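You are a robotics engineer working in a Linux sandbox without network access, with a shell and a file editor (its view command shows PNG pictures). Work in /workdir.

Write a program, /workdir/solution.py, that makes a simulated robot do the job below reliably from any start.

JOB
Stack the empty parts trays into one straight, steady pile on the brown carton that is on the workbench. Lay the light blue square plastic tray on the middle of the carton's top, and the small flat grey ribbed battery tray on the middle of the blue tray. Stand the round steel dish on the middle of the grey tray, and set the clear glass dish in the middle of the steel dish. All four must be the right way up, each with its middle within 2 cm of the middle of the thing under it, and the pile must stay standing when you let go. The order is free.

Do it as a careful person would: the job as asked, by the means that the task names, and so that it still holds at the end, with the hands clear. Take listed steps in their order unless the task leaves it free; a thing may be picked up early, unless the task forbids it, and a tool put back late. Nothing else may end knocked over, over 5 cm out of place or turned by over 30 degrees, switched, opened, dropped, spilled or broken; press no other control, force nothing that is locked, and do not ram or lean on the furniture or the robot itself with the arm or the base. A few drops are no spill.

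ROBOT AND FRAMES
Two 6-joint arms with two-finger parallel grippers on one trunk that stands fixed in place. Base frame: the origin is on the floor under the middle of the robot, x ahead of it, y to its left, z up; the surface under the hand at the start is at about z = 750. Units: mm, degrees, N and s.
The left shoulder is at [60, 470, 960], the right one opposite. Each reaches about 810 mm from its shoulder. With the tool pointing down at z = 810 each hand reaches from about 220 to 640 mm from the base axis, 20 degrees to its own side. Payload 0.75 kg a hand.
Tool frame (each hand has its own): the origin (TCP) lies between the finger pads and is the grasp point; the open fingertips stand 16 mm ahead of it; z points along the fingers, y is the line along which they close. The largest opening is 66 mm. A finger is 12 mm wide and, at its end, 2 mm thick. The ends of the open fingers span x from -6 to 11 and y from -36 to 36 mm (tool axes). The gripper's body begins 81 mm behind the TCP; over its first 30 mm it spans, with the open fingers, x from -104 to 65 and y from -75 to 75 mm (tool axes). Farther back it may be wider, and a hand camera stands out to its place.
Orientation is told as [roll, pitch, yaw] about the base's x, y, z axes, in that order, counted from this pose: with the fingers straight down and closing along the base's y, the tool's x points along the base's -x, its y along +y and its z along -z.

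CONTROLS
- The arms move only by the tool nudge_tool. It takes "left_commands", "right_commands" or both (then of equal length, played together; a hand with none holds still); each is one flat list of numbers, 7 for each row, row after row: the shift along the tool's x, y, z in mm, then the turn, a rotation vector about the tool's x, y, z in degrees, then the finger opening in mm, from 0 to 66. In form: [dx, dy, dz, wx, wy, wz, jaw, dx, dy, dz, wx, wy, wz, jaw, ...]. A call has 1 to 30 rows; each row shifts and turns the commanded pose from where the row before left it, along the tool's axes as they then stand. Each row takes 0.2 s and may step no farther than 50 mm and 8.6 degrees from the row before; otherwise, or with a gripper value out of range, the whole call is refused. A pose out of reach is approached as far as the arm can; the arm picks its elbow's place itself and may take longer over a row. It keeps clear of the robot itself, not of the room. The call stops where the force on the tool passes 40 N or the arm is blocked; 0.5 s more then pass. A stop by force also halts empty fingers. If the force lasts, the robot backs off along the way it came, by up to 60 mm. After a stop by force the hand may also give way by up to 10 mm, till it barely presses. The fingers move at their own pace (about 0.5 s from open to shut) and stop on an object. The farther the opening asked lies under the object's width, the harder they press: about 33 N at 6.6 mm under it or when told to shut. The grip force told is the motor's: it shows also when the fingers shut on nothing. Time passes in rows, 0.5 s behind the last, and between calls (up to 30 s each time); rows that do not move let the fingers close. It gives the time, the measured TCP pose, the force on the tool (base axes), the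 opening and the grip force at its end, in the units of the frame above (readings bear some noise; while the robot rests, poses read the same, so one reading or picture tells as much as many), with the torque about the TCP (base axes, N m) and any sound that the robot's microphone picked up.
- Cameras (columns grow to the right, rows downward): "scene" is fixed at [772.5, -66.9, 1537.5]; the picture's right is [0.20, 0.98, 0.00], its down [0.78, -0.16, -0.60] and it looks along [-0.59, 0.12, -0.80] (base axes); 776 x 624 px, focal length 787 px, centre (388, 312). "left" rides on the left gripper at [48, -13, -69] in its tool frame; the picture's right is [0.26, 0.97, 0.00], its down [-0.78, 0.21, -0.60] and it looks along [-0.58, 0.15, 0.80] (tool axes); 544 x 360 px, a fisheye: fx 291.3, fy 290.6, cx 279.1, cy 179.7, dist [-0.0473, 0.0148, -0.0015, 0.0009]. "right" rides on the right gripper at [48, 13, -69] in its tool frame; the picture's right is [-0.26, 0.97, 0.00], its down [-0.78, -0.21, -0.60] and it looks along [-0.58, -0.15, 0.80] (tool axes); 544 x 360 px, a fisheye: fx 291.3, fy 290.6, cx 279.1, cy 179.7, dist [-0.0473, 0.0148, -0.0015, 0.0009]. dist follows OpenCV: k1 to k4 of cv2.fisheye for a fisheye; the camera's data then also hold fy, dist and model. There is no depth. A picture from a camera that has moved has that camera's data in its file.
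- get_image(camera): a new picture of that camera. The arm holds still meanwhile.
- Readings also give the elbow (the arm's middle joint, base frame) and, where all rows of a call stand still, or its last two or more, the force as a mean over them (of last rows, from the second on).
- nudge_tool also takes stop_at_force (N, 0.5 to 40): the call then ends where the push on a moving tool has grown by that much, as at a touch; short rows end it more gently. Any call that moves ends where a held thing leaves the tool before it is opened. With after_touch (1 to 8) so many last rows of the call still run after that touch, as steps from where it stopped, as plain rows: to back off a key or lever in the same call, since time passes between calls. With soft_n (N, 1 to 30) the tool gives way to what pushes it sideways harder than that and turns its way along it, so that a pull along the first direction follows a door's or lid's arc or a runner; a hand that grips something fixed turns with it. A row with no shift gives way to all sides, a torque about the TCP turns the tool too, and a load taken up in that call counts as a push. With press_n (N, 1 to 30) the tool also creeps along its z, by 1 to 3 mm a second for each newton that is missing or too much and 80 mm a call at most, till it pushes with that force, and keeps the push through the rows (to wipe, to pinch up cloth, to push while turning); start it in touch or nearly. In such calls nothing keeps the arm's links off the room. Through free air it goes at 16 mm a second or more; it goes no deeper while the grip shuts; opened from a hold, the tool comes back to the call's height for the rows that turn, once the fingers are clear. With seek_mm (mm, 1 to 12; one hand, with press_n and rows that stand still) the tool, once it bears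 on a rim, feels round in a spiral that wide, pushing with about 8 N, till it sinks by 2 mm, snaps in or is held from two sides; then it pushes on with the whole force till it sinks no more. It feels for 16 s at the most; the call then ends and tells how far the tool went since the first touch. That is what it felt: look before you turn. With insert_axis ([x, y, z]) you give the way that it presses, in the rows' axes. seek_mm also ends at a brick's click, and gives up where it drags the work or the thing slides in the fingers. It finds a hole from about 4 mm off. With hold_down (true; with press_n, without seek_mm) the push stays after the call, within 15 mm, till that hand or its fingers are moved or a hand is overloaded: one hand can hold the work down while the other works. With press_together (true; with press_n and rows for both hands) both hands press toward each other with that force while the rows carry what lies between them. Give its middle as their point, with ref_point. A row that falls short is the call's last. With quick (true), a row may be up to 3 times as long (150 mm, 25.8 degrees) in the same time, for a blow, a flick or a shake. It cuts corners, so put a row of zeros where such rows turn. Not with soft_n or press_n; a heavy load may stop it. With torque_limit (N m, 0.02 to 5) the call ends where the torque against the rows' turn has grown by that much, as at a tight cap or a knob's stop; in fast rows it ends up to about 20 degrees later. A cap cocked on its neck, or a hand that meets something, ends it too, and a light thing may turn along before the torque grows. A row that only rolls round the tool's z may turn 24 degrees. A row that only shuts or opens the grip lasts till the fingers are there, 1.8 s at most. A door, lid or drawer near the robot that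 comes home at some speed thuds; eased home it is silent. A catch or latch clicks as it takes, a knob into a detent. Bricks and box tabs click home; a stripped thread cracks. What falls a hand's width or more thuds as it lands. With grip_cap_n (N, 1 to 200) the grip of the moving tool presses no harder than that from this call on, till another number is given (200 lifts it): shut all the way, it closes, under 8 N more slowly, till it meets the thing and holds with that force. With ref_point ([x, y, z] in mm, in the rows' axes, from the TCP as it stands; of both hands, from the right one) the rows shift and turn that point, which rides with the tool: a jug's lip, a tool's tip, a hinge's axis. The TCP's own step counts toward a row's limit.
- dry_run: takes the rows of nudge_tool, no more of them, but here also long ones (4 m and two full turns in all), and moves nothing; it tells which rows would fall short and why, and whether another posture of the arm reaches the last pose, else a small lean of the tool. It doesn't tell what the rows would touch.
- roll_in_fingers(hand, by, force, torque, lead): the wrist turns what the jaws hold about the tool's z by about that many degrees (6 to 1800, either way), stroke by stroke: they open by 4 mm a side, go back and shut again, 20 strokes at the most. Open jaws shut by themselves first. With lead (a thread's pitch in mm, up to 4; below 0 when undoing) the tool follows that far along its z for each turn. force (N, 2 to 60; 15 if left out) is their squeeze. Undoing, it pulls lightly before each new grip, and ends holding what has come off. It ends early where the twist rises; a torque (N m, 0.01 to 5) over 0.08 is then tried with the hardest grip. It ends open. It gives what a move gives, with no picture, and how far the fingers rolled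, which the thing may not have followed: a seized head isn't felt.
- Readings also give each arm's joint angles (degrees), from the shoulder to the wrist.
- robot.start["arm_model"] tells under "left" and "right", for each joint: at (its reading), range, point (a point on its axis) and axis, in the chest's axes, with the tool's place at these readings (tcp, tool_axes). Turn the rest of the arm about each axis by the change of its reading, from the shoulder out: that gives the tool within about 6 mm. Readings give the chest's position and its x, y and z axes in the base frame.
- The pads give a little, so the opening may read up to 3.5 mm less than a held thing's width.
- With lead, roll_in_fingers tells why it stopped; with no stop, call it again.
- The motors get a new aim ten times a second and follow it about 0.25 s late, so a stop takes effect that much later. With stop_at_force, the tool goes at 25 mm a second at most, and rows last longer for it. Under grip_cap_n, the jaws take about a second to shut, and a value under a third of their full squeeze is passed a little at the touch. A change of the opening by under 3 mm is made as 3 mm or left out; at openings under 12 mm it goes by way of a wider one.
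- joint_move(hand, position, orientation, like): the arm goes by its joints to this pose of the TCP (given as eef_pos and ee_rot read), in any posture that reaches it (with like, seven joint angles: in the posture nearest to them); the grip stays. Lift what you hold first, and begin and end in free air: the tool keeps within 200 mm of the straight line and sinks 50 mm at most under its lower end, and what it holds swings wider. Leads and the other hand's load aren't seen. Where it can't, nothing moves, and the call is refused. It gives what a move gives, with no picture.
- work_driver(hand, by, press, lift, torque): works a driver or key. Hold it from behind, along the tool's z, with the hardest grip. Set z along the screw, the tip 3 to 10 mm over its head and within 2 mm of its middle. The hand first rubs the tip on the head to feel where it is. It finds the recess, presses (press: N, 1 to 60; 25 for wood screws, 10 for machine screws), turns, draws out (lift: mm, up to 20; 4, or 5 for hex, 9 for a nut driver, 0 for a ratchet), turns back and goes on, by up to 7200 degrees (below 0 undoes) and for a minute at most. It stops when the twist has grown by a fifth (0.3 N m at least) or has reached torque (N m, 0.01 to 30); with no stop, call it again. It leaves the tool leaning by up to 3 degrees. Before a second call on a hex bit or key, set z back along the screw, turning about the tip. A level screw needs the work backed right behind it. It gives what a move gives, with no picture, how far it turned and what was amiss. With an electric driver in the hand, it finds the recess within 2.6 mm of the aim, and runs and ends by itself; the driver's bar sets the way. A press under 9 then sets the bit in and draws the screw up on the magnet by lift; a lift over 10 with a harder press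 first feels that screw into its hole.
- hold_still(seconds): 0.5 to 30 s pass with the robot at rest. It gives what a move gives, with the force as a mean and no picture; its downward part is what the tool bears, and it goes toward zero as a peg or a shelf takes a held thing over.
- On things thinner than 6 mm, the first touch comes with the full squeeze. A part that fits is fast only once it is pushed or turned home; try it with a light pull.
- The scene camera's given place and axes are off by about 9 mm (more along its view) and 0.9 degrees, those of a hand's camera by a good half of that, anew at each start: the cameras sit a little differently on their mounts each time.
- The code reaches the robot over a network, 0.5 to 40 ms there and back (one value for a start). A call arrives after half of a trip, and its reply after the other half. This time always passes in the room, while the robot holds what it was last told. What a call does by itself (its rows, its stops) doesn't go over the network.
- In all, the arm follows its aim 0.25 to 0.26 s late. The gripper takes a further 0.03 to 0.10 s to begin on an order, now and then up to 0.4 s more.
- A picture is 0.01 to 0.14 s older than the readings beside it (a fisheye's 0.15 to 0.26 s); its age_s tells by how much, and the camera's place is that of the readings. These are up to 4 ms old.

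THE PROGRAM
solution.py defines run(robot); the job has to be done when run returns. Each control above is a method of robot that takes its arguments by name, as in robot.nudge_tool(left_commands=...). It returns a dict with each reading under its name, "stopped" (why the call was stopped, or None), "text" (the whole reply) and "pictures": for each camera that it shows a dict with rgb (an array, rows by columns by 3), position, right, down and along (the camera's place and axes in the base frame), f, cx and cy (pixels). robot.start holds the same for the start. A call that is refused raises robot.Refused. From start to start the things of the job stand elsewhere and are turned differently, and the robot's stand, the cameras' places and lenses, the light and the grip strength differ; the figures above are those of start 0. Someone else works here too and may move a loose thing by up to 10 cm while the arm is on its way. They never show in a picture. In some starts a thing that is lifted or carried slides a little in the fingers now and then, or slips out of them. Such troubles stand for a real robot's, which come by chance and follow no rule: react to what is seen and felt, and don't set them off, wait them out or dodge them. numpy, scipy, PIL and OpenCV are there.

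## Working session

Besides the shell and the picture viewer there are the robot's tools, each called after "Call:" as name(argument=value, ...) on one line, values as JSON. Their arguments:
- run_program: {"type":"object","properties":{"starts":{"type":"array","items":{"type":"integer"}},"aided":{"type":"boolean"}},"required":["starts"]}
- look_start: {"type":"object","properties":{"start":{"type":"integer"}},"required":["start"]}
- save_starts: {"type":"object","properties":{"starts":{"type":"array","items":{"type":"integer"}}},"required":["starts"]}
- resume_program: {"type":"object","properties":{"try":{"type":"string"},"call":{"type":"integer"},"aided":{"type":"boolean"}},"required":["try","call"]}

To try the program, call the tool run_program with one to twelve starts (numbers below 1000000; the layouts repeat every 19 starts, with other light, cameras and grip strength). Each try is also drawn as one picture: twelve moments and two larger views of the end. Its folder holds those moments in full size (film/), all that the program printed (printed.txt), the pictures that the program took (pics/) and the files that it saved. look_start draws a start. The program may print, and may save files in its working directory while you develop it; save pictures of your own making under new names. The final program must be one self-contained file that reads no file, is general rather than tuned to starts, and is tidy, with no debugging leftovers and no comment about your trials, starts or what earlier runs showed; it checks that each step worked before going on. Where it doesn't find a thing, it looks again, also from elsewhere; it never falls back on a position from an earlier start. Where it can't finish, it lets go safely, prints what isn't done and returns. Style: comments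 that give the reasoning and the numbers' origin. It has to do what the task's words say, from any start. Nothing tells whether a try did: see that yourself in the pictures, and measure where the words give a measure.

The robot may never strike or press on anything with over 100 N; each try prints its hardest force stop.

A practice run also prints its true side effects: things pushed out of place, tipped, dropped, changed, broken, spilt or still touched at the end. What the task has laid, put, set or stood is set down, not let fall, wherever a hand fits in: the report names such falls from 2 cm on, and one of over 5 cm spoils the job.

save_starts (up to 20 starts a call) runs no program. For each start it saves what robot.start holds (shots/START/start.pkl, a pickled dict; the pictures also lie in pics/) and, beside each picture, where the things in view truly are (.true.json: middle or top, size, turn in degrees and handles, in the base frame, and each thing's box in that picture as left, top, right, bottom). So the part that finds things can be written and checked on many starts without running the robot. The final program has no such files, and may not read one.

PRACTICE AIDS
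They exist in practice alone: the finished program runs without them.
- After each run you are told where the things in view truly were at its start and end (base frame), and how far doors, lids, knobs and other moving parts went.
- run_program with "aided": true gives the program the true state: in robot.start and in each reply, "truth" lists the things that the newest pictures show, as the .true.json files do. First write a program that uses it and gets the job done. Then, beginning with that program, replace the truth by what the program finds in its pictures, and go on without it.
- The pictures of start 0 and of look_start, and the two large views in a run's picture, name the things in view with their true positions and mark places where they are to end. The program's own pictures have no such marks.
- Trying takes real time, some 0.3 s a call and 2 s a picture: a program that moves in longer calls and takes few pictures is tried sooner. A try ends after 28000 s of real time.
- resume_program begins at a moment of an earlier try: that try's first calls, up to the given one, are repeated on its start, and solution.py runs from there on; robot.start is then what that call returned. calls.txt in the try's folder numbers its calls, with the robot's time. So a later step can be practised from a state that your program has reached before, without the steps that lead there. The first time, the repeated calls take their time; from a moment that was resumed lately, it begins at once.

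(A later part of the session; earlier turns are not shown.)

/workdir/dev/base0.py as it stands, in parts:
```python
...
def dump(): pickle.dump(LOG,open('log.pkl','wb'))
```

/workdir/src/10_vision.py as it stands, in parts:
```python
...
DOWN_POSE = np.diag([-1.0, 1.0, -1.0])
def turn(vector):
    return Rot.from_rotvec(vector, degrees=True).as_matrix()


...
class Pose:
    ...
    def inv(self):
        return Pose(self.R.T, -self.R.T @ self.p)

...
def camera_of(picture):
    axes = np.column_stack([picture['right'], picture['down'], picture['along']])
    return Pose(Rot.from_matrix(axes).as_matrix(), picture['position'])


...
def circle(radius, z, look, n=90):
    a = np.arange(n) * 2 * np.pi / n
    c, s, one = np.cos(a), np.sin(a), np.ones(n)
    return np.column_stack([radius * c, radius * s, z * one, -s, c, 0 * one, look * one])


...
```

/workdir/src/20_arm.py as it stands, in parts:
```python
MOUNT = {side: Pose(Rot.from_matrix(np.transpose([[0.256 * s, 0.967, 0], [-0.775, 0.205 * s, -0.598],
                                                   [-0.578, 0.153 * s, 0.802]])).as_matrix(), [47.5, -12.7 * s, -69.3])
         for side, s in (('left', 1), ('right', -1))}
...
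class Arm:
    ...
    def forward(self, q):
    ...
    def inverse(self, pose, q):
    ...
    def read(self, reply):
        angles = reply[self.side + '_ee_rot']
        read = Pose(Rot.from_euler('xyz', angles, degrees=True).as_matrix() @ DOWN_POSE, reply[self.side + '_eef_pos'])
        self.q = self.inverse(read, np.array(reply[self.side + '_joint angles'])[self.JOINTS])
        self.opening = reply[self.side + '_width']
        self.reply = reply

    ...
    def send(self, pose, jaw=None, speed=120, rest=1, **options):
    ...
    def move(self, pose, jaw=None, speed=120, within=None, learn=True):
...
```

View /workdir/start0/pics/000_scene.png

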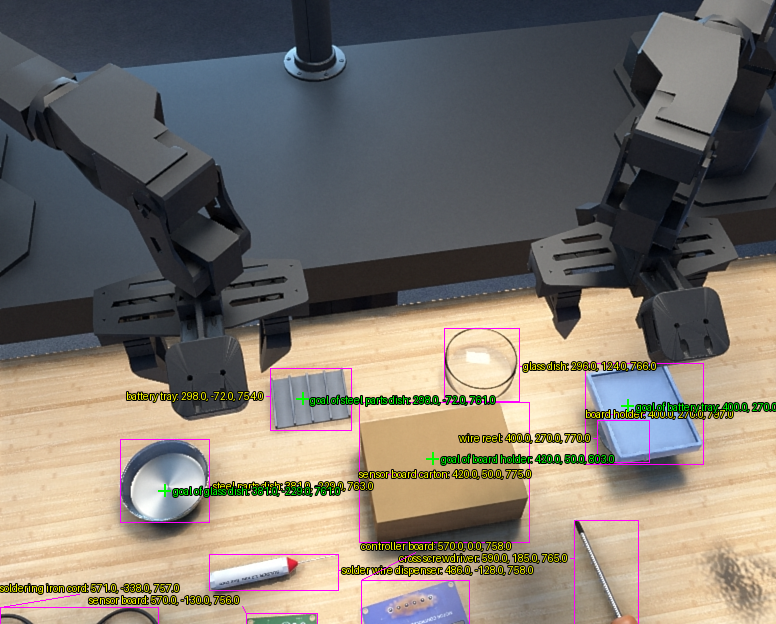

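```bash
cd /workdir; cat runs/004_start0/log.txt | cut -c1-200; python3 -c "
import json
t=json.load(open('shots/0/pics/000_scene.true.json'))
for x in t['things']: print(x)
"
```

```text
blue left 5
  see far 0.93 0.81 [ 0.4 -3.5  0.1 -1.2  0.1  0.9] -> [ 0.3 -1.3 -0.  -0.3 -0.  -0. ] bias [ 0.3  0.1 -0.1 -0.9  0.4 -0.2]
  see mid 0.92 0.71 [-1.1 -0.8 -0.8 -0.4 -0.8 -0.1] -> [-2.5  0.4 -0.3 -0.1 -0.4 -0.2] bias [ 0.3  0.1 -0.2 -0.8  1.  -0.4]
  see near 0.86 0.63 [-0.2  1.5 -0.3 -0.7 -0.2  0.1] -> [-0.4  2.2 -0.1 -0.4 -0.1 -0.3] bias [ 0.4  0.2 -0.3 -1.   1.2 -0.6]
  err [-0.2 -0.9  8.   0.1 -0.  -0. ]
  err [ 2.5 -1.2  2.9 -0.4 -0.5 -0. ]
   down t 15.2 tool [401.7 227.1 816.4] w 22.1 0.2 F [-1.1, -2.1, 15.4] truth [402.0, 269.0, 797.0] -180.0 tilt 1 [790.0, 805.0] None
   shut t 16.7 tool [402.3 226.9 816. ] w 3.1 32.8 F [-3.5, 1.5, 12.6] truth [402.0, 270.0, 797.0] -179.0 tilt 1 [790.0, 805.0] None
  err [ 3.  -1.5  2.4 -0.6 -0.5 -0. ]
   up t 18.9 tool [404.6 225.4 839.3] w 2.9 33.1 F [-1.7, 0.0, -10.3] truth [405.0, 268.0, 819.0] -180.0 tilt 1 [812.0, 826.0] None
  see held 0.91 0.34 [ 2.6 -0.7 -0.9 -0.7  0.1  0.2] -> [ 2.6 -0.7 -0.9 -0.7  0.1  0.2] bias [ 0.4  0.2 -0.3 -1.   1.2 -0.6]
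   up2 t 20.1 tool [403.7 226.2 858.1] w 2.9 33.0 F [-1.4, -1.2, -10.6] truth [404.0, 269.0, 838.0] -180.0 tilt 1 [830.0, 845.0] None
   over t 26.6 tool [389.7  13.9 857.9] w 2.9 33.0 F [4.6, -4.6, -6.2] truth [422.0, 46.0, 837.0] 135.0 tilt 1 [829.0, 845.0] None
  see over 0.92 0.34 [-1.2 -1.2  0.3 -0.2 -0.2 -0.5] -> [-1.2 -1.2  0.3 -0.2 -0.2 -0.5] bias [ 0.4  0.2 -0.3 -1.   1.2 -0.6]
   h15 t 32.0 tool [389.4  17.4 845.3] w 2.9 32.7 F [15.7, -20.4, -3.1] truth [421.0, 49.0, 824.0] 135.0 tilt 1 [817.0, 832.0] None
   h6 t 37.5 tool [388.6  18.7 831.7] w 2.9 32.7 F [-13.4, 18.5, -0.3] truth [420.0, 51.0, 811.0] 136.0 tilt 1 [803.0, 819.0] None
   set -3 t 38.6 tool [389.9  17.3 826.9] w 2.9 33.6 F [2.2, -3.7, 7.6] truth [421.0, 50.0, 807.0] 136.0 tilt 0 [800.0, 814.0] None
  err [ 1.8 -0.7  3.6 -0.3 -0.2  0.3]
   open t 40.4 tool [389.7  17.3 827.3] w 15.8 0.1 F [-6.5, 10.3, -1.4] truth [422.0, 50.0, 807.0] 136.0 tilt 0 [800.0, 814.0] None
   left t 42.8 tool [391.   18.3 856. ] w 15.8 0.1 F [-0.6, 0.4, -8.2] truth [422.0, 50.0, 807.0] 136.0 tilt 0 [800.0, 814.0] None
grey right 25
  see far 0.87 1.00 [-2.8 -4.2 -3.8  1.3  2.8 -3.8] -> [ 1.7 -0.2  0.7  0.1  0.5 -0.7] bias [ 1.   0.2 -0.1 -3.   0.4 -0.4]
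  see mid 0.87 0.83 [-1.4  0.1  0.7  0.1  0.5  0. ] -> [-1.3  0.6  0.3  0.   0.3  0.3] bias [ 1.1  0.3 -0.2 -3.3  0.3 -0.3]
  see near 0.87 0.84 [-0.1  0.1 -0.1 -0.   0.2 -0.1] -> [-0.1  0.3 -0.1 -0.   0.1 -0.1] bias [ 1.2  0.4 -0.2 -3.4  0.3 -0.2]
  err [-0.7 -0.2  7.5  0.1  0.2  0. ]
  err [ 0.8  1.1  2.   0.2 -0.2 -0.1]
   down t 67.5 tool [297.  -70.2 771.7] w 59.8 0.0 F [-4.7, -10.6, 10.6] truth [300.0, -70.0, 754.0] -180.0 tilt 0 [750.0, 758.0] None
   shut t 69.0 tool [297.8 -69.3 771.8] w 41.8 32.8 F [-3.5, -10.6, 10.6] truth [300.0, -71.0, 754.0] 180.0 tilt 0 [750.0, 758.0] None
  err [ 1.6  2.   2.1  0.4 -0.4 -0.2]
   up t 71.0 tool [296.8 -69.3 794.2] w 41.8 33.1 F [0.2, 0.3, -9.1] truth [299.0, -70.0, 776.0] -180.0 tilt 0 [772.0, 780.0] None
  see held 0.66 0.69 [ 2.2  1.7 -0.5 -0.   0.   0. ] -> [ 2.2  1.7 -0.5 -0.   0.   0. ] bias [ 1.2  0.4 -0.2 -3.4  0.3 -0.2]
   up2 t 73.0 tool [297.1 -70.  859.7] w 41.8 33.4 F [0.9, -0.4, -9.4] truth [299.0, -71.0, 841.0] -180.0 tilt 0 [837.0, 845.0] None
   over t 80.3 tool [400.6  20.9 846.5] w 41.8 33.3 F [5.3, 8.2, -0.6] truth [404.0, 26.0, 831.0] 70.0 tilt 23 [813.0, 850.0] None
  see over 0.48 0.68 [ 0.9 -0.5  0.5  1.2  0.5 -1.9] -> [ 0.9 -0.5  0.5  1.2  0.5 -1.9] bias [ 1.2  0.4 -0.2 -3.4  0.3 -0.2]
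   h15 t 85.4 tool [400.3  18.7 844.7] w 41.8 32.6 F [1.1, 2.3, -7.0] truth [403.0, 24.0, 829.0] 69.0 tilt 21 [812.0, 846.0] None
   h6 t 90.0 tool [403.4  20.2 835.2] w 41.8 33.1 F [8.1, 10.4, 7.3] truth [407.0, 26.0, 820.0] 69.0 tilt 8 [810.0, 831.0] None
   set -3 t 92.0 tool [398.8  14.5 833.3] w 41.8 32.9 F [-5.5, -10.2, 17.9] truth [402.0, 20.0, 818.0] 68.0 tilt 5 [810.0, 827.0] None
  err [-26.  -37.6   5.1  18.8 -12.5   1.5]
   open t 93.5 tool [399.2  13.2 832.1] w 55.3 0.1 F [11.5, 13.4, 20.6] truth [397.0, 21.0, 818.0] 68.0 tilt 4 [811.0, 825.0] None
   left t 95.9 tool [395.9  12.3 850.6] w 55.8 0.1 F [-2.1, -3.6, -0.6] truth [394.0, 18.0, 818.0] 68.0 tilt 0 [814.0, 822.0] None
steel right 15
  see far 0.88 1.00 [ 1.6 -3.3 -1.6 -0.9 -1.  -0. ] -> [ 2.1 -3.1 -1.2 -0.6 -0.6 -1.1] bias [ 1.   0.5 -0.6 -3.   0.8  0.5]
  see mid 0.84 0.93 [-1.7  1.9  0.4 -0.2 -0.5  0. ] -> [-2.1  1.3  0.2 -0.1 -0.3 -0.6] bias [ 1.   0.5 -0.7 -2.9  1.   1. ]
  see near 0.84 0.83 [-0.3 -0.8 -0.1 -0.3 -0.3  0. ] -> [-0.5 -1.2 -0.1 -0.2 -0.2 -0.4] bias [ 1.   0.5 -0.7 -2.8  1.   1.2]
  err [-0.6 -0.  18.9 -0.2  0.2  0.1]
  err [ 0.5  0.8 -0.8 -0.  -0.   0.1]
   down t 112.6 tool [ 346.6 -204.   775.1] w 25.7 0.0 F [1.2, 1.3, 5.9] truth [381.0, -229.0, 763.0] 95.0 tilt 0 [750.0, 775.0] None
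   shut t 114.2 tool [ 347.1 -204.4  775.5] w 3.2 33.3 F [1.0, 1.9, 8.4] truth [383.0, -227.0, 763.0] 99.0 tilt 0 [750.0, 775.0] None
  err [ 1.   0.4 -0.4  0.2 -0.  -0.1]
   up t 116.1 tool [ 345.  -206.6  800.7] w 2.0 33.3 F [0.0, -1.6, -11.1] truth [380.0, -229.0, 781.0] 100.0 tilt 9 [759.0, 803.0] None
  see held 0.46 0.46 [ 1.9  3.5 -0.8  5.8  1.  -0. ] -> [ 1.9  3.5 -0.8  5.8  1.  -0. ] bias [ 1.   0.5 -0.7 -2.8  1.   1.2]
   up2 t 118.3 tool [ 345.7 -205.5  877.5] w 2.0 33.3 F [-0.8, -0.3, -10.9] truth [380.0, -227.0, 858.0] 101.0 tilt 9 [836.0, 880.0] None
   over t 125.2 tool [358.7  39.1 873.8] w 2.0 33.3 F [10.0, 20.8, -2.2] truth [395.0, 20.0, 854.0] 103.0 tilt 10 [831.0, 877.0] None
  see over 0.85 0.49 [-2.3  0.4 -4.6 -0.3  6.2  0.6] -> [-2.3  0.4 -4.6 -0.3  6.2  0.6] bias [ 1.   0.5 -0.7 -2.8  1.   1.2]
   h15 t 130.4 tool [357.8  38.5 866.8] w 2.0 33.5 F [8.8, 17.0, -4.3] truth [394.0, 19.0, 847.0] 102.0 tilt 10 [824.0, 870.0] None
   h6 t 135.7 tool [360.9  36.4 856.5] w 2.0 33.0 F [7.3, 11.8, -3.4] truth [398.0, 17.0, 838.0] 103.0 tilt 8 [816.0, 859.0] None
   set -3 t 137.8 tool [358.1  36.6 848.9] w 2.7 32.3 F [2.3, 0.2, 10.0] truth [396.0, 18.0, 835.0] 105.0 tilt 2 [821.0, 849.0] None
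  err [ 0.2  0.1  3.5  0.2 -0.5  0.6]
   open t 139.2 tool [355.   35.5 841.4] w 15.7 0.0 F [-0.6, -2.5, 5.3] truth [389.0, 14.0, 836.0] 103.0 tilt 23 [804.0, 869.0] None
   left t 141.5 tool [353.9  35.5 868.9] w 15.7 0.2 F [2.8, 5.2, -7.7] truth [388.0, 10.0, 832.0] 103.0 tilt 21 [798.0, 867.0] None
glass left 5
  see far 0.90 1.00 [-1.8 -0.9 -1.2 -1.3 -1.  -0. ] -> [-2.1 -0.5 -1.1 -1.3 -0.9  0.5] bias [ 0.3  0.2 -0.3 -1.   1.4 -0.2]
  see mid 0.82 0.89 [ 1.2  0.3  0.2 -0.4 -3.1 -0. ] -> [-0.2  1.5 -0.1 -0.4 -2.6  1.6] bias [ 0.2  0.2 -0.4 -0.5  1.7  0.9]
  see near 0.81 0.77 [-0.1 -0.2  0.6 -0.2 -2.6 -0. ] -> [-0.9  0.6  0.4 -0.3 -2.2  1.3] bias [ 0.1  0.2 -0.5 -0.2  1.9  1.9]
  err [ 0.3  0.9 11.3  0.1  0.1 -0.1]
  err [ 0.8  0.1  1.7 -0.2 -0.1  0.4]
   down t 165.0 tool [258.9 104.5 792. ] w 26.5 0.0 F [0.6, -1.3, 5.7] truth [296.0, 124.0, 766.0] 165.0 tilt 0 [750.0, 782.0] None
   shut t 167.0 tool [258.7 105.1 790.6] w 2.3 33.1 F [-2.4, 4.2, 5.2] truth [297.0, 125.0, 766.0] 166.0 tilt 0 [750.0, 782.0] None
  err [ 0.6  0.7  0.3  0.1 -0.2  0.1]
   up t 168.9 tool [258.2 104.9 813.5] w 2.2 32.9 F [-0.2, 1.4, -10.7] truth [295.0, 125.0, 787.0] 167.0 tilt 3 [767.0, 806.0] None
  see held 0.72 0.49 [-1.4  1.  -1.4 -1.9  1.   0. ] -> [-1.4  1.  -1.4 -1.9  1.   0. ] bias [ 0.1  0.2 -0.5 -0.2  1.9  1.9]
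   up2 t 170.3 tool [256.2 104.8 848.7] w 2.2 33.2 F [0.5, 1.3, -10.0] truth [293.0, 125.0, 821.0] 167.0 tilt 3 [802.0, 841.0] None
   over t 173.9 tool [353.8 -10.4 916.2] w 2.2 33.0 F [-14.6, 21.9, -4.6] truth [392.0, 6.0, 888.0] 163.0 tilt 4 [868.0, 908.0] None
  see over 0.84 0.50 [-0.3  0.8 -1.4  0.9  0.9 -0.1] -> [-0.3  0.8 -1.4  0.9  0.9 -0.1] bias [ 0.1  0.2 -0.5 -0.2  1.9  1.9]
   h15 t 177.0 tool [350.1  -6.3 901.8] w 2.2 33.1 F [14.3, -21.4, -0.9] truth [389.0, 10.0, 874.0] 163.0 tilt 3 [855.0, 894.0] None
   h6 t 182.2 tool [351.   -7.2 895.5] w 2.2 33.1 F [15.5, -24.2, -1.9] truth [389.0, 10.0, 868.0] 164.0 tilt 3 [848.0, 887.0] None
   set 12 t 184.6 tool [347.1  -5.2 873.7] w 2.2 33.2 F [-8.4, 14.7, 0.7] truth [385.0, 12.0, 846.0] 164.0 tilt 4 [826.0, 866.0] None
  err [-3.1  1.6 -7.6  0.6  0.7  0.1]
   set 8 t 186.5 tool [353.   -9.9 882.8] w 2.2 33.0 F [9.6, -14.9, -4.7] truth [391.0, 7.0, 855.0] 164.0 tilt 4 [836.0, 875.0] None
  err [ 2.8 -3.1  5.5 -1.  -0.6  0.2]
   set 4 t 188.8 tool [350.3  -5.9 867.8] w 2.2 33.3 F [0.7, -0.4, 3.8] truth [388.0, 12.0, 840.0] 164.0 tilt 4 [820.0, 860.0] None
  err [ 0.1  1.  -5.4  0.2  0.1  0.2]
   set 0 t 190.7 tool [351.1  -9.3 873.9] w 2.2 33.0 F [-0.9, 1.5, -9.0] truth [389.0, 8.0, 846.0] 164.0 tilt 4 [826.0, 866.0] None
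  err [ 0.9 -2.5  4.6 -0.3 -0.2  0.2]
   set -4 t 192.9 tool [348.5  -4.9 859.3] w 2.2 32.7 F [-12.3, 18.3, -0.9] truth [387.0, 13.0, 832.0] 164.0 tilt 4 [812.0, 851.0] None
  err [-1.7  2.  -6.   0.7  0.4  0.2]
   open t 195.3 tool [348.2  -4.4 859.6] w 16.0 0.1 F [-6.3, 11.4, -2.2] truth [385.0, 11.0, 829.0] 163.0 tilt 5 [808.0, 850.0] None
   left t 197.6 tool [349.8  -4.5 895.1] w 16.0 0.0 F [7.4, -11.3, -3.9] truth [385.0, 11.0, 829.0] 163.0 tilt 5 [808.0, 850.0] None
{'name': 'board holder', 'centre': [400.0, 270.0, 797.0], 'size': [104.0, 90.0, 14.0], 'yaw': 180.0, 'tilt': 0, 'foot_top_z': [790.0, 804.0], 'box': [585, 363, 703, 464]}
{'name': 'sensor board carton', 'centre': [420.0, 50.0, 775.0], 'size': [110.0, 150.0, 50.0], 'yaw': 180.0, 'tilt': 0, 'foot_top_z': [750.0, 800.0], 'box': [359, 402, 529, 542]}
{'name': 'battery tray', 'centre': [298.0, -72.0, 754.0], 'size': [64.0, 84.0, 8.0], 'yaw': 180.0, 'tilt': 0, 'foot_top_z': [750.0, 758.0], 'box': [270, 368, 351, 430]}
{'name': 'steel parts dish', 'centre': [381.0, -229.0, 763.0], 'size': [90.0, 88.0, 25.0], 'yaw': 95.0, 'tilt': 0, 'foot_top_z': [750.0, 775.0], 'box': [120, 439, 209, 522]}
{'name': 'glass dish', 'centre': [296.0, 124.0, 766.0], 'size': [84.0, 82.0, 32.0], 'yaw': 165.0, 'tilt': 0, 'foot_top_z': [750.0, 782.0], 'box': [444, 328, 519, 401]}
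{'name': 'wire reel', 'centre': [400.0, 270.0, 770.0], 'size': [72.0, 70.0, 40.0], 'yaw': 180.0, 'tilt': 0, 'foot_top_z': [750.0, 790.0], 'box': [597, 420, 649, 462]}
{'name': 'solder wire dispenser', 'centre': [486.0, -128.0, 758.0], 'size': [16.0, 16.0, 125.0], 'yaw': 2.0, 'tilt': 90, 'foot_top_z': [747.0, 769.0], 'box': [209, 554, 338, 590]}
{'name': 'sensor board', 'centre': [570.0, -130.0, 756.0], 'size': [66.0, 80.0, 13.0], 'yaw': -96.0, 'tilt': 0, 'foot_top_z': [750.0, 763.0], 'box': [246, 613, 317, 624]}
{'name': 'cross screwdriver', 'centre': [590.0, 185.0, 765.0], 'size': [204.0, 34.0, 31.0], 'yaw': -175.0, 'tilt': 0, 'foot_top_z': [750.0, 781.0], 'handles': [[646.0, 190.0, 765.0]], 'box': [574, 520, 638, 624]}
{'name': 'controller board', 'centre': [570.0, 0.0, 758.0], 'size': [94.0, 80.0, 17.0], 'yaw': -83.0, 'tilt': 0, 'foot_top_z': [750.0, 767.0], 'box': [361, 580, 469, 624]}
{'name': 'fume extractor switch', 'centre': [703.0, -163.0, 883.0], 'handles': [[699.0, -163.0, 888.0]], 'moves': 'turns', 'axis': [0.0, 1.0, 0.0], 'pivot': [704.0, -163.0, 883.0], 'now': -12.0, 'shut_open': [-12.0, 12.0]}
{'name': 'soldering iron', 'centre': [677.0, -240.0, 794.0], 'size': [24.0, 24.0, 195.0], 'yaw': -90.0, 'tilt': 90, 'foot_top_z': [782.0, 807.0]}
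{'name': 'soldering iron cord', 'centre': [571.0, -338.0, 757.0], 'corners': [[519.0, -434.0, 752.0], [706.0, -360.0, 775.0], [579.0, -240.0, 794.0], [499.0, -266.0, 753.0]], 'top_z': 795.0, 'box': [0, 607, 158, 624]}
{'name': 'antistatic brush', 'centre': [672.0, 110.0, 756.0], 'size': [142.0, 15.0, 20.0], 'yaw': -172.0, 'tilt': 7, 'foot_top_z': [738.0, 773.0]}
{'name': 'extractor rotor', 'centre': [728.0, -120.0, 815.0], 'moves': 'turns', 'axis': [-1.0, 0.0, 0.0], 'pivot': [705.0, -120.0, 815.0], 'now': 0.0, 'shut_open': [0.0, 360.0]}
{'name': 'fume extractor', 'centre': [735.0, -120.0, 824.0], 'size': [116.0, 148.0, 60.0], 'yaw': -90.0, 'tilt': 90, 'foot_top_z': [750.0, 898.0]}
```

```bash
cd /workdir; cat > dev/exp2.py <<'EOF'

import pickle
def run(robot):
    A=Arm(robot,'left'); out=[]
    R=turn([0,0,-45])@turn([0,-15,0])@DOWN_POSE
    A.move(Pose(R,[400,60,900]))
    A.move(Pose(R,[400,60,880]))
    aim=A.inverse(A.command,A.q)
    for step,n in ((-0.15,28),(0.15,28),(-0.6,7),(0.6,7),(-4.2,1),(4.2,1),(-3,1),(3,1)):
        for i in range(n):
            aim=aim+step*np.array([.5,1,-.6,.6,.5,.5])
            A.send(A.forward(aim)[0],speed=40,rest=1); out.append((step,aim.copy(),A.q.copy(),A.reply['left_ft_force'],A.reply['t']))
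        A.send(A.command,rest=10); out.append((0,aim.copy(),A.q.copy(),A.reply['left_ft_force'],A.reply['t']))
    pickle.dump(out,open('hyst.pkl','wb'))
EOF
cat src/10_vision.py src/20_arm.py dev/exp2.py > solution.py
```

```text
(no output)
```

Call:
run_program(starts=[0,7], aided=true)

```text
start 0: the program ran to its end; ended at 96 s after 84 calls; force stops 0; side effects: none; picture: runs/005_start0/film.png
truly, at the start (base frame, mm): board holder middle [400.0, 270.0, 797.0], turned 180.0 degrees; sensor board carton middle [420.0, 50.0, 775.0], turned 180.0 degrees; battery tray middle [298.0, -72.0, 754.0], turned 180.0 degrees; steel parts dish middle [381.0, -229.0, 763.0], turned 95.0 degrees; glass dish middle [296.0, 124.0, 766.0], turned 165.0 degrees; wire reel middle [400.0, 270.0, 770.0], turned 180.0 degrees; solder wire dispenser middle [486.0, -128.0, 758.0], turned 2.0 degrees; sensor board middle [570.0, -130.0, 756.0], turned -96.0 degrees; cross screwdriver middle [590.0, 185.0, 765.0], turned -175.0 degrees; controller board middle [570.0, 0.0, 758.0], turned -83.0 degrees; fume extractor switch middle [703.0, -163.0, 883.0], turned to -12.0 degrees (shut -12.0, open 12.0); soldering iron middle [677.0, -240.0, 794.0], turned -90.0 degrees; soldering iron cord middle [571.0, -338.0, 757.0]; antistatic brush middle [672.0, 110.0, 756.0], turned -172.0 degrees; extractor rotor middle [728.0, -120.0, 815.0], turned to 0.0 degrees (shut 0.0, open 360.0); fume extractor middle [735.0, -120.0, 824.0], turned -90.0 degrees
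truly, at the end (base frame, mm): board holder middle [400.0, 270.0, 797.0], turned 180.0 degrees; sensor board carton middle [420.0, 50.0, 775.0], turned 180.0 degrees; battery tray middle [298.0, -72.0, 754.0], turned 180.0 degrees; steel parts dish middle [381.0, -229.0, 763.0], turned 95.0 degrees; glass dish middle [296.0, 124.0, 766.0], turned 165.0 degrees; controller board middle [570.0, 0.0, 758.0], turned -83.0 degrees; wire reel middle [400.0, 270.0, 770.0], turned 180.0 degrees; solder wire dispenser middle [486.0, -128.0, 758.0], turned 2.0 degrees; cross screwdriver middle [590.0, 185.0, 765.0], turned -175.0 degrees; sensor board middle [570.0, -130.0, 756.0], turned -96.0 degrees; antistatic brush middle [672.0, 110.0, 756.0], turned -172.0 degrees; fume extractor switch middle [703.0, -163.0, 883.0], turned to -12.0 degrees (shut -12.0, open 12.0); soldering iron middle [677.0, -240.0, 794.0], turned -90.0 degrees; soldering iron cord middle [571.0, -338.0, 757.0]; extractor rotor middle [728.0, -120.0, 815.0], turned to 0.0 degrees (shut 0.0, open 360.0); fume extractor middle [735.0, -120.0, 824.0], turned -90.0 degrees
truly, parts that move: fume extractor switch turns from -12 (shut) to 12 (open) degrees: -12 at the start, -12 to -12 on the way, -12 at the end; extractor rotor turns from 0 (shut) to 360 (open) degrees: 0 at the start, 0 to 0 on the way, 0 at the end

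start 7: the program ran to its end; ended at 97 s after 84 calls; force stops 0; side effects: none; picture: runs/005_start7/film.png
truly, at the start (base frame, mm): board holder middle [450.0, 320.0, 797.0], turned -180.0 degrees; sensor board carton middle [424.0, 33.0, 775.0], turned 2.0 degrees; battery tray middle [477.0, -158.0, 754.0], turned -180.0 degrees; steel parts dish middle [301.0, -91.0, 763.0], turned -86.0 degrees; glass dish middle [323.0, 282.0, 766.0], turned -69.0 degrees; wire reel middle [450.0, 320.0, 770.0], turned 180.0 degrees; solder wire dispenser middle [536.0, -77.0, 758.0], turned 2.0 degrees; sensor board middle [620.0, -80.0, 756.0], turned -96.0 degrees; cross screwdriver middle [640.0, 235.0, 765.0], turned -175.0 degrees; controller board middle [620.0, 50.0, 758.0], turned -83.0 degrees; fume extractor switch middle [753.0, -113.0, 883.0], turned to -12.0 degrees (shut -12.0, open 12.0); antistatic brush middle [722.0, 160.0, 756.0], turned -172.0 degrees; soldering iron cord middle [621.0, -288.0, 757.0]; soldering iron middle [728.0, -189.0, 794.0], turned -90.0 degrees; magnifying glass middle [620.0, 550.0, 759.0], turned -160.0 degrees
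truly, at the end (base frame, mm): board holder middle [450.0, 320.0, 797.0], turned -180.0 degrees; sensor board carton middle [424.0, 33.0, 775.0], turned 2.0 degrees; battery tray middle [477.0, -158.0, 754.0], turned -180.0 degrees; steel parts dish middle [301.0, -91.0, 763.0], turned -86.0 degrees; glass dish middle [323.0, 282.0, 766.0], turned -69.0 degrees; solder wire dispenser middle [536.0, -77.0, 758.0], turned 2.0 degrees; controller board middle [620.0, 50.0, 758.0], turned -83.0 degrees; wire reel middle [450.0, 320.0, 770.0], turned 180.0 degrees; sensor board middle [620.0, -80.0, 756.0], turned -96.0 degrees; cross screwdriver middle [640.0, 235.0, 765.0], turned -175.0 degrees; antistatic brush middle [722.0, 160.0, 756.0], turned -172.0 degrees; fume extractor switch middle [753.0, -113.0, 883.0], turned to -12.0 degrees (shut -12.0, open 12.0); extractor rotor middle [778.0, -70.0, 815.0], turned to 0.0 degrees (shut 0.0, open 360.0); soldering iron middle [728.0, -189.0, 794.0], turned -90.0 degrees; fume extractor middle [785.0, -70.0, 824.0], turned -90.0 degrees; soldering iron cord middle [621.0, -288.0, 757.0]
truly, parts that move: fume extractor switch turns from -12 (shut) to 12 (open) degrees: -12 at the start, -12 to -12 on the way, -12 at the end; extractor rotor turns from 0 (shut) to 360 (open) degrees: 0 at the start, 0 to 0 on the way, 0 at the end
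```

```bash
cd /workdir; python3 -c "import matplotlib; print(matplotlib.__version__)"; cat > dev/hyst.py <<'EOF'
import pickle,numpy as np,cv2
img=np.full((700,1500,3),255,np.uint8)
for r,s in enumerate((0,7)):
    o=pickle.load(open(f'runs/005_start{s}/hyst.pkl','rb'))
    aim=np.array([x[1] for x in o]); q=np.array([x[2] for x in o]); st=np.array([x[0] for x in o])
    for j in range(6):
        ox,oy=j*250+10,r*350+10
        lo=min(aim[:,j].min(),q[:,j].min()); 
        P=lambda a,b:(int(ox+(a-lo)*45),int(oy+330-(b-lo)*45))
        cv2.line(img,P(lo,lo),P(lo+5,lo+5),(200,200,200))
        for i in range(len(o)):
            c={0.15:(0,0,255),0.6:(0,160,0),4.2:(255,0,0),3:(255,0,255),0:(0,0,0)}[abs(st[i])]
            cv2.circle(img,P(aim[i,j],q[i,j]),2,c,-1)
    np.set_printoptions(precision=2,suppress=True,linewidth=200)
    if s==0:
      for i in list(range(0,len(o),3))+list(range(len(o)-9,len(o))): print(st[i],aim[i]-q[i],o[i][3])
cv2.imwrite('pics/hyst.png',img)
EOF
python3 dev/hyst.py
```

```text
-0.15 [-0.32  0.61 -0.01  0.47  0.03 -0.66] [-2.5, 0.6, 3.7]
-0.15 [-0.26  0.15  0.17  0.22 -0.2  -0.24] [3.1, -4.5, 3.3]
-0.15 [-0.12 -0.36  0.58  0.48 -0.64 -0.14] [-0.1, -0.2, 1.2]
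-0.15 [-0.12 -0.74  0.62  0.31 -0.61 -0.31] [3.0, -6.3, -0.5]
-0.15 [-0.33 -1.2   0.59  0.54 -0.66 -0.46] [7.7, -9.4, -1.6]
-0.15 [-0.24 -1.57  0.46  0.18 -0.55 -0.33] [5.0, -6.0, -4.8]
-0.15 [-0.13 -1.84  0.53  0.19 -0.46 -0.32] [9.7, -13.5, -3.3]
-0.15 [-0.14 -1.66  0.24  0.14 -0.15 -0.4 ] [11.9, -13.8, -3.7]
-0.15 [-0.32 -1.73  0.44  0.38 -0.41 -0.52] [11.1, -12.7, -3.6]
-0.15 [-0.14 -1.69  0.36  0.02 -0.34 -0.03] [12.1, -15.1, -1.5]
0.15 [-0.05 -1.18 -0.15  0.45  0.03 -0.  ] [8.7, -8.0, -3.4]
0.15 [ 0.17 -0.71 -0.31  0.62 -0.1  -0.19] [-3.2, 4.4, -4.3]
0.15 [ 0.12 -0.18 -0.26  0.07 -0.05  0.03] [-5.8, 8.2, -3.7]
0.15 [ 0.05  0.22 -0.35  0.29  0.15  0.1 ] [-7.6, 9.7, -1.7]
0.15 [-0.05  0.55 -0.16  0.63 -0.17 -0.02] [-9.9, 12.7, -0.5]
0.15 [-0.02  0.74 -0.3   0.62 -0.02 -0.27] [-5.8, 6.4, 2.2]
0.15 [-0.01  0.61 -0.24  0.56 -0.33 -0.24] [-6.8, 10.0, 2.2]
0.15 [ 0.15  0.64 -0.45  0.39  0.08 -0.01] [-10.7, 13.4, -0.8]
0.15 [-0.03  0.6  -0.33  0.75  0.1  -0.23] [-10.0, 10.7, 0.5]
0.0 [ 0.04  0.44 -0.06  0.21 -0.09  0.09] [-8.4, 11.1, 1.2]
-0.6 [-0.11 -1.36  0.45  0.05 -0.49 -0.28] [10.8, -14.3, -1.5]
-0.6 [-0.34 -1.84  0.49  0.39 -0.42 -0.58] [13.9, -15.6, -2.5]
0.6 [-0.06 -1.05 -0.01  0.3   0.   -0.46] [-4.2, 6.8, -5.2]
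0.6 [ 0.02  0.72 -0.7   0.44  0.58  0.08] [-7.7, 11.3, 0.2]
0.6 [ 0.17  0.67 -0.65  0.23  0.37  0.1 ] [-9.6, 13.5, 0.2]
0.0 [-0.25 -1.68  0.5   0.34 -0.51 -0.41] [11.8, -13.2, -1.9]
-3.0 [-0.3  -1.54  0.21  0.18 -0.17 -0.56] [13.0, -16.2, -2.0]
0.0 [ 0.14  0.46 -0.12  0.31 -0.06  0.13] [-7.4, 8.9, 0.6]
0.0 [ 0.13  0.59 -0.47  0.21  0.28  0.17] [-7.0, 12.0, 1.3]
-4.2 [-0.27 -1.75  0.55  0.35 -0.5  -0.44] [12.7, -14.9, -2.6]
0.0 [-0.25 -1.68  0.5   0.34 -0.51 -0.41] [11.8, -13.2, -1.9]
4.2 [-0.05  0.5  -0.18  0.65 -0.07 -0.36] [-11.0, 13.4, -1.2]
0.0 [-0.06  0.42 -0.01  0.62 -0.16 -0.25] [-9.0, 11.5, -0.6]
-3.0 [-0.3  -1.54  0.21  0.18 -0.17 -0.56] [13.0, -16.2, -2.0]
0.0 [-0.28 -1.48  0.16  0.17 -0.18 -0.53] [8.6, -10.2, -1.8]
3.0 [ 0.17  0.51 -0.22  0.3  -0.01  0.16] [-9.6, 12.1, -0.1]
0.0 [ 0.14  0.46 -0.12  0.31 -0.06  0.13] [-7.4, 8.9, 0.6]Traceback (most recent call last):
  File "<string>", line 1, in <module>
    import matplotlib; print(matplotlib.__version__)
    ^^^^^^^^^^^^^^^^^
ModuleNotFoundError: No module named 'matplotlib'
```

View /workdir/pics/hyst.png

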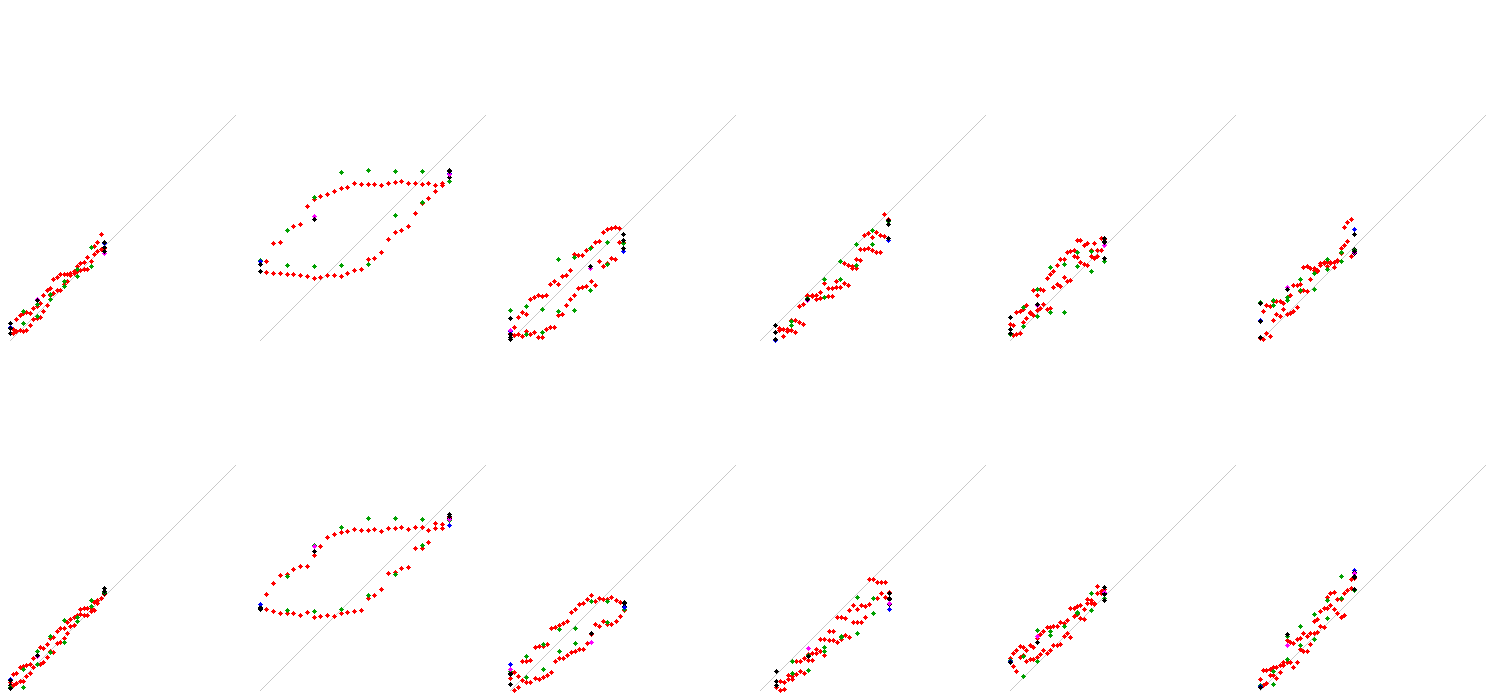

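```bash
cd /workdir; cat > dev/exp2.py <<'EOF'

import pickle
def run(robot):
    A=Arm(robot,'left'); out=[]
    np.set_printoptions(precision=2,suppress=True,linewidth=200)
    F=open('log.txt','w')
    R=turn([0,0,-45])@turn([0,-15,0])@DOWN_POSE
    A.move(Pose(R,[400,60,900]))
    A.move(Pose(R,[400,60,880]))
    aim=A.inverse(A.command,A.q)
    def show(tag,pic=True):
        r=A.reply; q=A.q.copy()
        print(tag,r['t'],r['left_eef_pos'],r['left_ee_rot'],r['left_joint angles'],aim-q,file=F)
        if pic:
            p=robot.get_image(camera='left')['pictures']['left']; c=camera_of(p)@MOUNT['left'].inv()
            print('      cam',c.p,Rot.from_matrix(c.R@DOWN_POSE.T).as_euler('xyz',degrees=True),aim-A.inverse(c,q),file=F)
    for i in range(6): A.send(A.command,rest=i); show('still',i>2)
    for i in range(3): A.read(robot.hold_still(seconds=2)); show('hold')
    for i in range(10):
        aim=aim+.15*np.array([.5,1,-.6,.6,.5,.5]); A.send(A.forward(aim)[0],speed=40,rest=1); show('step',i%3==0)
    F.close()
EOF
cat src/10_vision.py src/20_arm.py dev/exp2.py > solution.py
```

```text
(no output)
```

Call:
run_program(starts=[0], aided=true)

```text
start 0: the program ran to its end; ended at 28 s after 31 calls; force stops 0; side effects: none; picture: runs/006_start0/film.png
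truly, at the start (base frame, mm): board holder middle [400.0, 270.0, 797.0], turned 180.0 degrees; sensor board carton middle [420.0, 50.0, 775.0], turned 180.0 degrees; battery tray middle [298.0, -72.0, 754.0], turned 180.0 degrees; steel parts dish middle [381.0, -229.0, 763.0], turned 95.0 degrees; glass dish middle [296.0, 124.0, 766.0], turned 165.0 degrees; wire reel middle [400.0, 270.0, 770.0], turned 180.0 degrees; solder wire dispenser middle [486.0, -128.0, 758.0], turned 2.0 degrees; sensor board middle [570.0, -130.0, 756.0], turned -96.0 degrees; cross screwdriver middle [590.0, 185.0, 765.0], turned -175.0 degrees; controller board middle [570.0, 0.0, 758.0], turned -83.0 degrees; fume extractor switch middle [703.0, -163.0, 883.0], turned to -12.0 degrees (shut -12.0, open 12.0); soldering iron middle [677.0, -240.0, 794.0], turned -90.0 degrees; soldering iron cord middle [571.0, -338.0, 757.0]; antistatic brush middle [672.0, 110.0, 756.0], turned -172.0 degrees; extractor rotor middle [728.0, -120.0, 815.0], turned to 0.0 degrees (shut 0.0, open 360.0); fume extractor middle [735.0, -120.0, 824.0], turned -90.0 degrees
truly, at the end (base frame, mm): board holder middle [400.0, 270.0, 797.0], turned 180.0 degrees; sensor board carton middle [420.0, 50.0, 775.0], turned 180.0 degrees; battery tray middle [298.0, -72.0, 754.0], turned 180.0 degrees; steel parts dish middle [381.0, -229.0, 763.0], turned 95.0 degrees; glass dish middle [296.0, 124.0, 766.0], turned 165.0 degrees; controller board middle [570.0, 0.0, 758.0], turned -83.0 degrees; wire reel middle [400.0, 270.0, 770.0], turned 180.0 degrees; solder wire dispenser middle [486.0, -128.0, 758.0], turned 2.0 degrees; cross screwdriver middle [590.0, 185.0, 765.0], turned -175.0 degrees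; sensor board middle [570.0, -130.0, 756.0], turned -96.0 degrees; fume extractor switch middle [703.0, -163.0, 883.0], turned to -12.0 degrees (shut -12.0, open 12.0); soldering iron middle [677.0, -240.0, 794.0], turned -90.0 degrees; soldering iron cord middle [571.0, -338.0, 757.0]; extractor rotor middle [728.0, -120.0, 815.0], turned to 0.0 degrees (shut 0.0, open 360.0); fume extractor middle [735.0, -120.0, 824.0], turned -90.0 degrees; soldering iron stand middle [705.0, -240.0, 779.0], turned 180.0 degrees
truly, parts that move: fume extractor switch turns from -12 (shut) to 12 (open) degrees: -12 at the start, -12 to -12 on the way, -12 at the end; extractor rotor turns from 0 (shut) to 360 (open) degrees: 0 at the start, 0 to 0 on the way, 0 at the end
```

```bash
cd /workdir; cat runs/006_start0/log.txt
```

```text
still 4.2 [397.3, 61.1, 877.2] [0.3, -14.5, -45.7] [51.1, 30.7, 0.0, 82.3, -2.1, 52.7, 6.5] [-0.35  0.68  0.06  0.45 -0.18 -0.5 ]
still 5.1 [397.4, 61.3, 876.9] [0.3, -14.4, -45.7] [51.1, 30.7, 0.0, 82.3, -2.1, 52.7, 6.5] [-0.32  0.62  0.12  0.43 -0.27 -0.46]
still 6.2 [397.4, 61.4, 876.5] [0.3, -14.4, -45.7] [51.1, 30.7, 0.0, 82.3, -2.1, 52.7, 6.5] [-0.31  0.61  0.07  0.43 -0.21 -0.46]
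still 7.6 [397.3, 61.6, 876.0] [0.3, -14.4, -45.6] [51.1, 30.8, 0.0, 82.4, -2.1, 52.7, 6.5] [-0.32  0.61 -0.03  0.47 -0.11 -0.58]
      cam [397.34  61.72 875.69] [  0.39 -14.32 -45.69] [-0.33  0.55  0.01  0.54 -0.18 -0.55]
still 9.1 [397.3, 61.8, 875.6] [0.3, -14.3, -45.6] [51.1, 30.8, 0.0, 82.4, -2.1, 52.7, 6.5] [-0.3   0.55  0.    0.45 -0.18 -0.55]
      cam [397.31  61.86 875.24] [  0.39 -14.28 -45.68] [-0.32  0.51 -0.01  0.54 -0.17 -0.55]
still 10.8 [397.1, 62.1, 875.1] [0.3, -14.3, -45.6] [51.1, 30.8, 0.0, 82.4, -2.1, 52.6, 6.5] [-0.29  0.57 -0.15  0.45 -0.06 -0.55]
      cam [397.3   62.09 874.8 ] [  0.4  -14.24 -45.67] [-0.31  0.49 -0.06  0.54 -0.13 -0.55]
hold 13.4 [397.3, 62.1, 874.6] [0.3, -14.2, -45.6] [51.1, 30.8, 0.0, 82.5, -2.1, 52.6, 6.5] [-0.27  0.46 -0.03  0.43 -0.15 -0.52]
      cam [397.17  62.24 874.24] [  0.4  -14.19 -45.66] [-0.31  0.45 -0.1   0.54 -0.11 -0.56]
hold 15.9 [397.3, 62.3, 874.2] [0.3, -14.2, -45.6] [51.0, 30.9, 0.0, 82.5, -2.1, 52.6, 6.5] [-0.26  0.46 -0.11  0.43 -0.08 -0.51]
      cam [397.05  62.2  873.69] [  0.4  -14.14 -45.64] [-0.32  0.39 -0.09  0.54 -0.11 -0.6 ]
hold 18.4 [396.8, 62.6, 873.8] [0.3, -14.1, -45.6] [51.0, 30.9, 0.0, 82.5, -2.1, 52.6, 6.5] [-0.28  0.47 -0.2   0.42 -0.1  -0.52]
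      cam [397.02  62.33 873.34] [  0.4  -14.1  -45.63] [-0.31  0.36 -0.11  0.54 -0.1  -0.6 ]
step 19.4 [396.9, 62.6, 873.7] [0.3, -14.1, -45.6] [51.0, 30.9, 0.0, 82.5, -2.1, 52.6, 6.5] [-0.19  0.6  -0.28  0.51 -0.02 -0.44]
      cam [397.12  62.34 873.24] [  0.4  -14.09 -45.63] [-0.23  0.49 -0.18  0.63 -0.02 -0.51]
step 20.3 [397.0, 62.3, 872.4] [0.3, -14.0, -45.6] [51.0, 31.1, 0.0, 82.5, -2.1, 52.6, 6.5] [-0.13  0.54 -0.25  0.59  0.05 -0.37]
step 21.2 [396.9, 62.6, 871.5] [0.3, -13.9, -45.6] [51.0, 31.2, 0.0, 82.5, -2.1, 52.6, 6.5] [-0.04  0.62 -0.38  0.66  0.14 -0.27]
step 22.1 [395.1, 61.3, 870.7] [-0.3, -13.7, -45.5] [51.0, 31.3, 0.0, 82.4, -1.2, 52.7, 6.1] [ 0.02  0.65 -0.4   0.01  0.13  0.14]
      cam [395.27  61.56 870.64] [ -0.27 -13.67 -45.51] [ 0.04  0.65 -0.41  0.04  0.11  0.15]
step 23.1 [395.4, 61.4, 870.0] [-0.3, -13.6, -45.5] [51.0, 31.4, 0.0, 82.3, -1.3, 52.7, 6.1] [ 0.14  0.67 -0.4   0.08  0.14  0.27]
step 24.0 [395.4, 61.3, 869.7] [-0.4, -13.6, -45.0] [51.0, 31.5, 0.0, 82.3, -1.3, 52.7, 6.6] [ 0.2   0.78 -0.48  0.19  0.24 -0.17]
step 24.9 [394.7, 60.8, 867.7] [-0.3, -13.4, -45.0] [51.1, 31.7, 0.0, 82.2, -1.4, 52.7, 6.7] [ 0.14  0.67 -0.49  0.42  0.29 -0.31]
      cam [394.53  60.9  867.49] [ -0.28 -13.36 -45.04] [ 0.12  0.66 -0.51  0.43  0.27 -0.3 ]
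step 25.9 [393.1, 59.4, 867.1] [-0.4, -13.2, -45.0] [51.4, 31.9, 0.0, 82.1, -1.4, 52.9, 6.9] [ 0.01  0.65 -0.38  0.41  0.14 -0.38]
step 26.8 [392.5, 58.6, 866.7] [-0.4, -13.2, -45.1] [51.5, 31.9, 0.0, 82.0, -1.4, 52.9, 7.0] [-0.02  0.72 -0.41  0.51  0.24 -0.32]
step 27.7 [391.7, 58.3, 864.5] [-0.4, -13.0, -45.1] [51.5, 32.2, 0.0, 82.0, -1.4, 52.9, 7.1] [-0.03  0.63 -0.51  0.59  0.36 -0.33]
      cam [391.91  58.6  864.27] [ -0.3  -12.97 -45.09] [-0.03  0.61 -0.51  0.71  0.34 -0.41]
```

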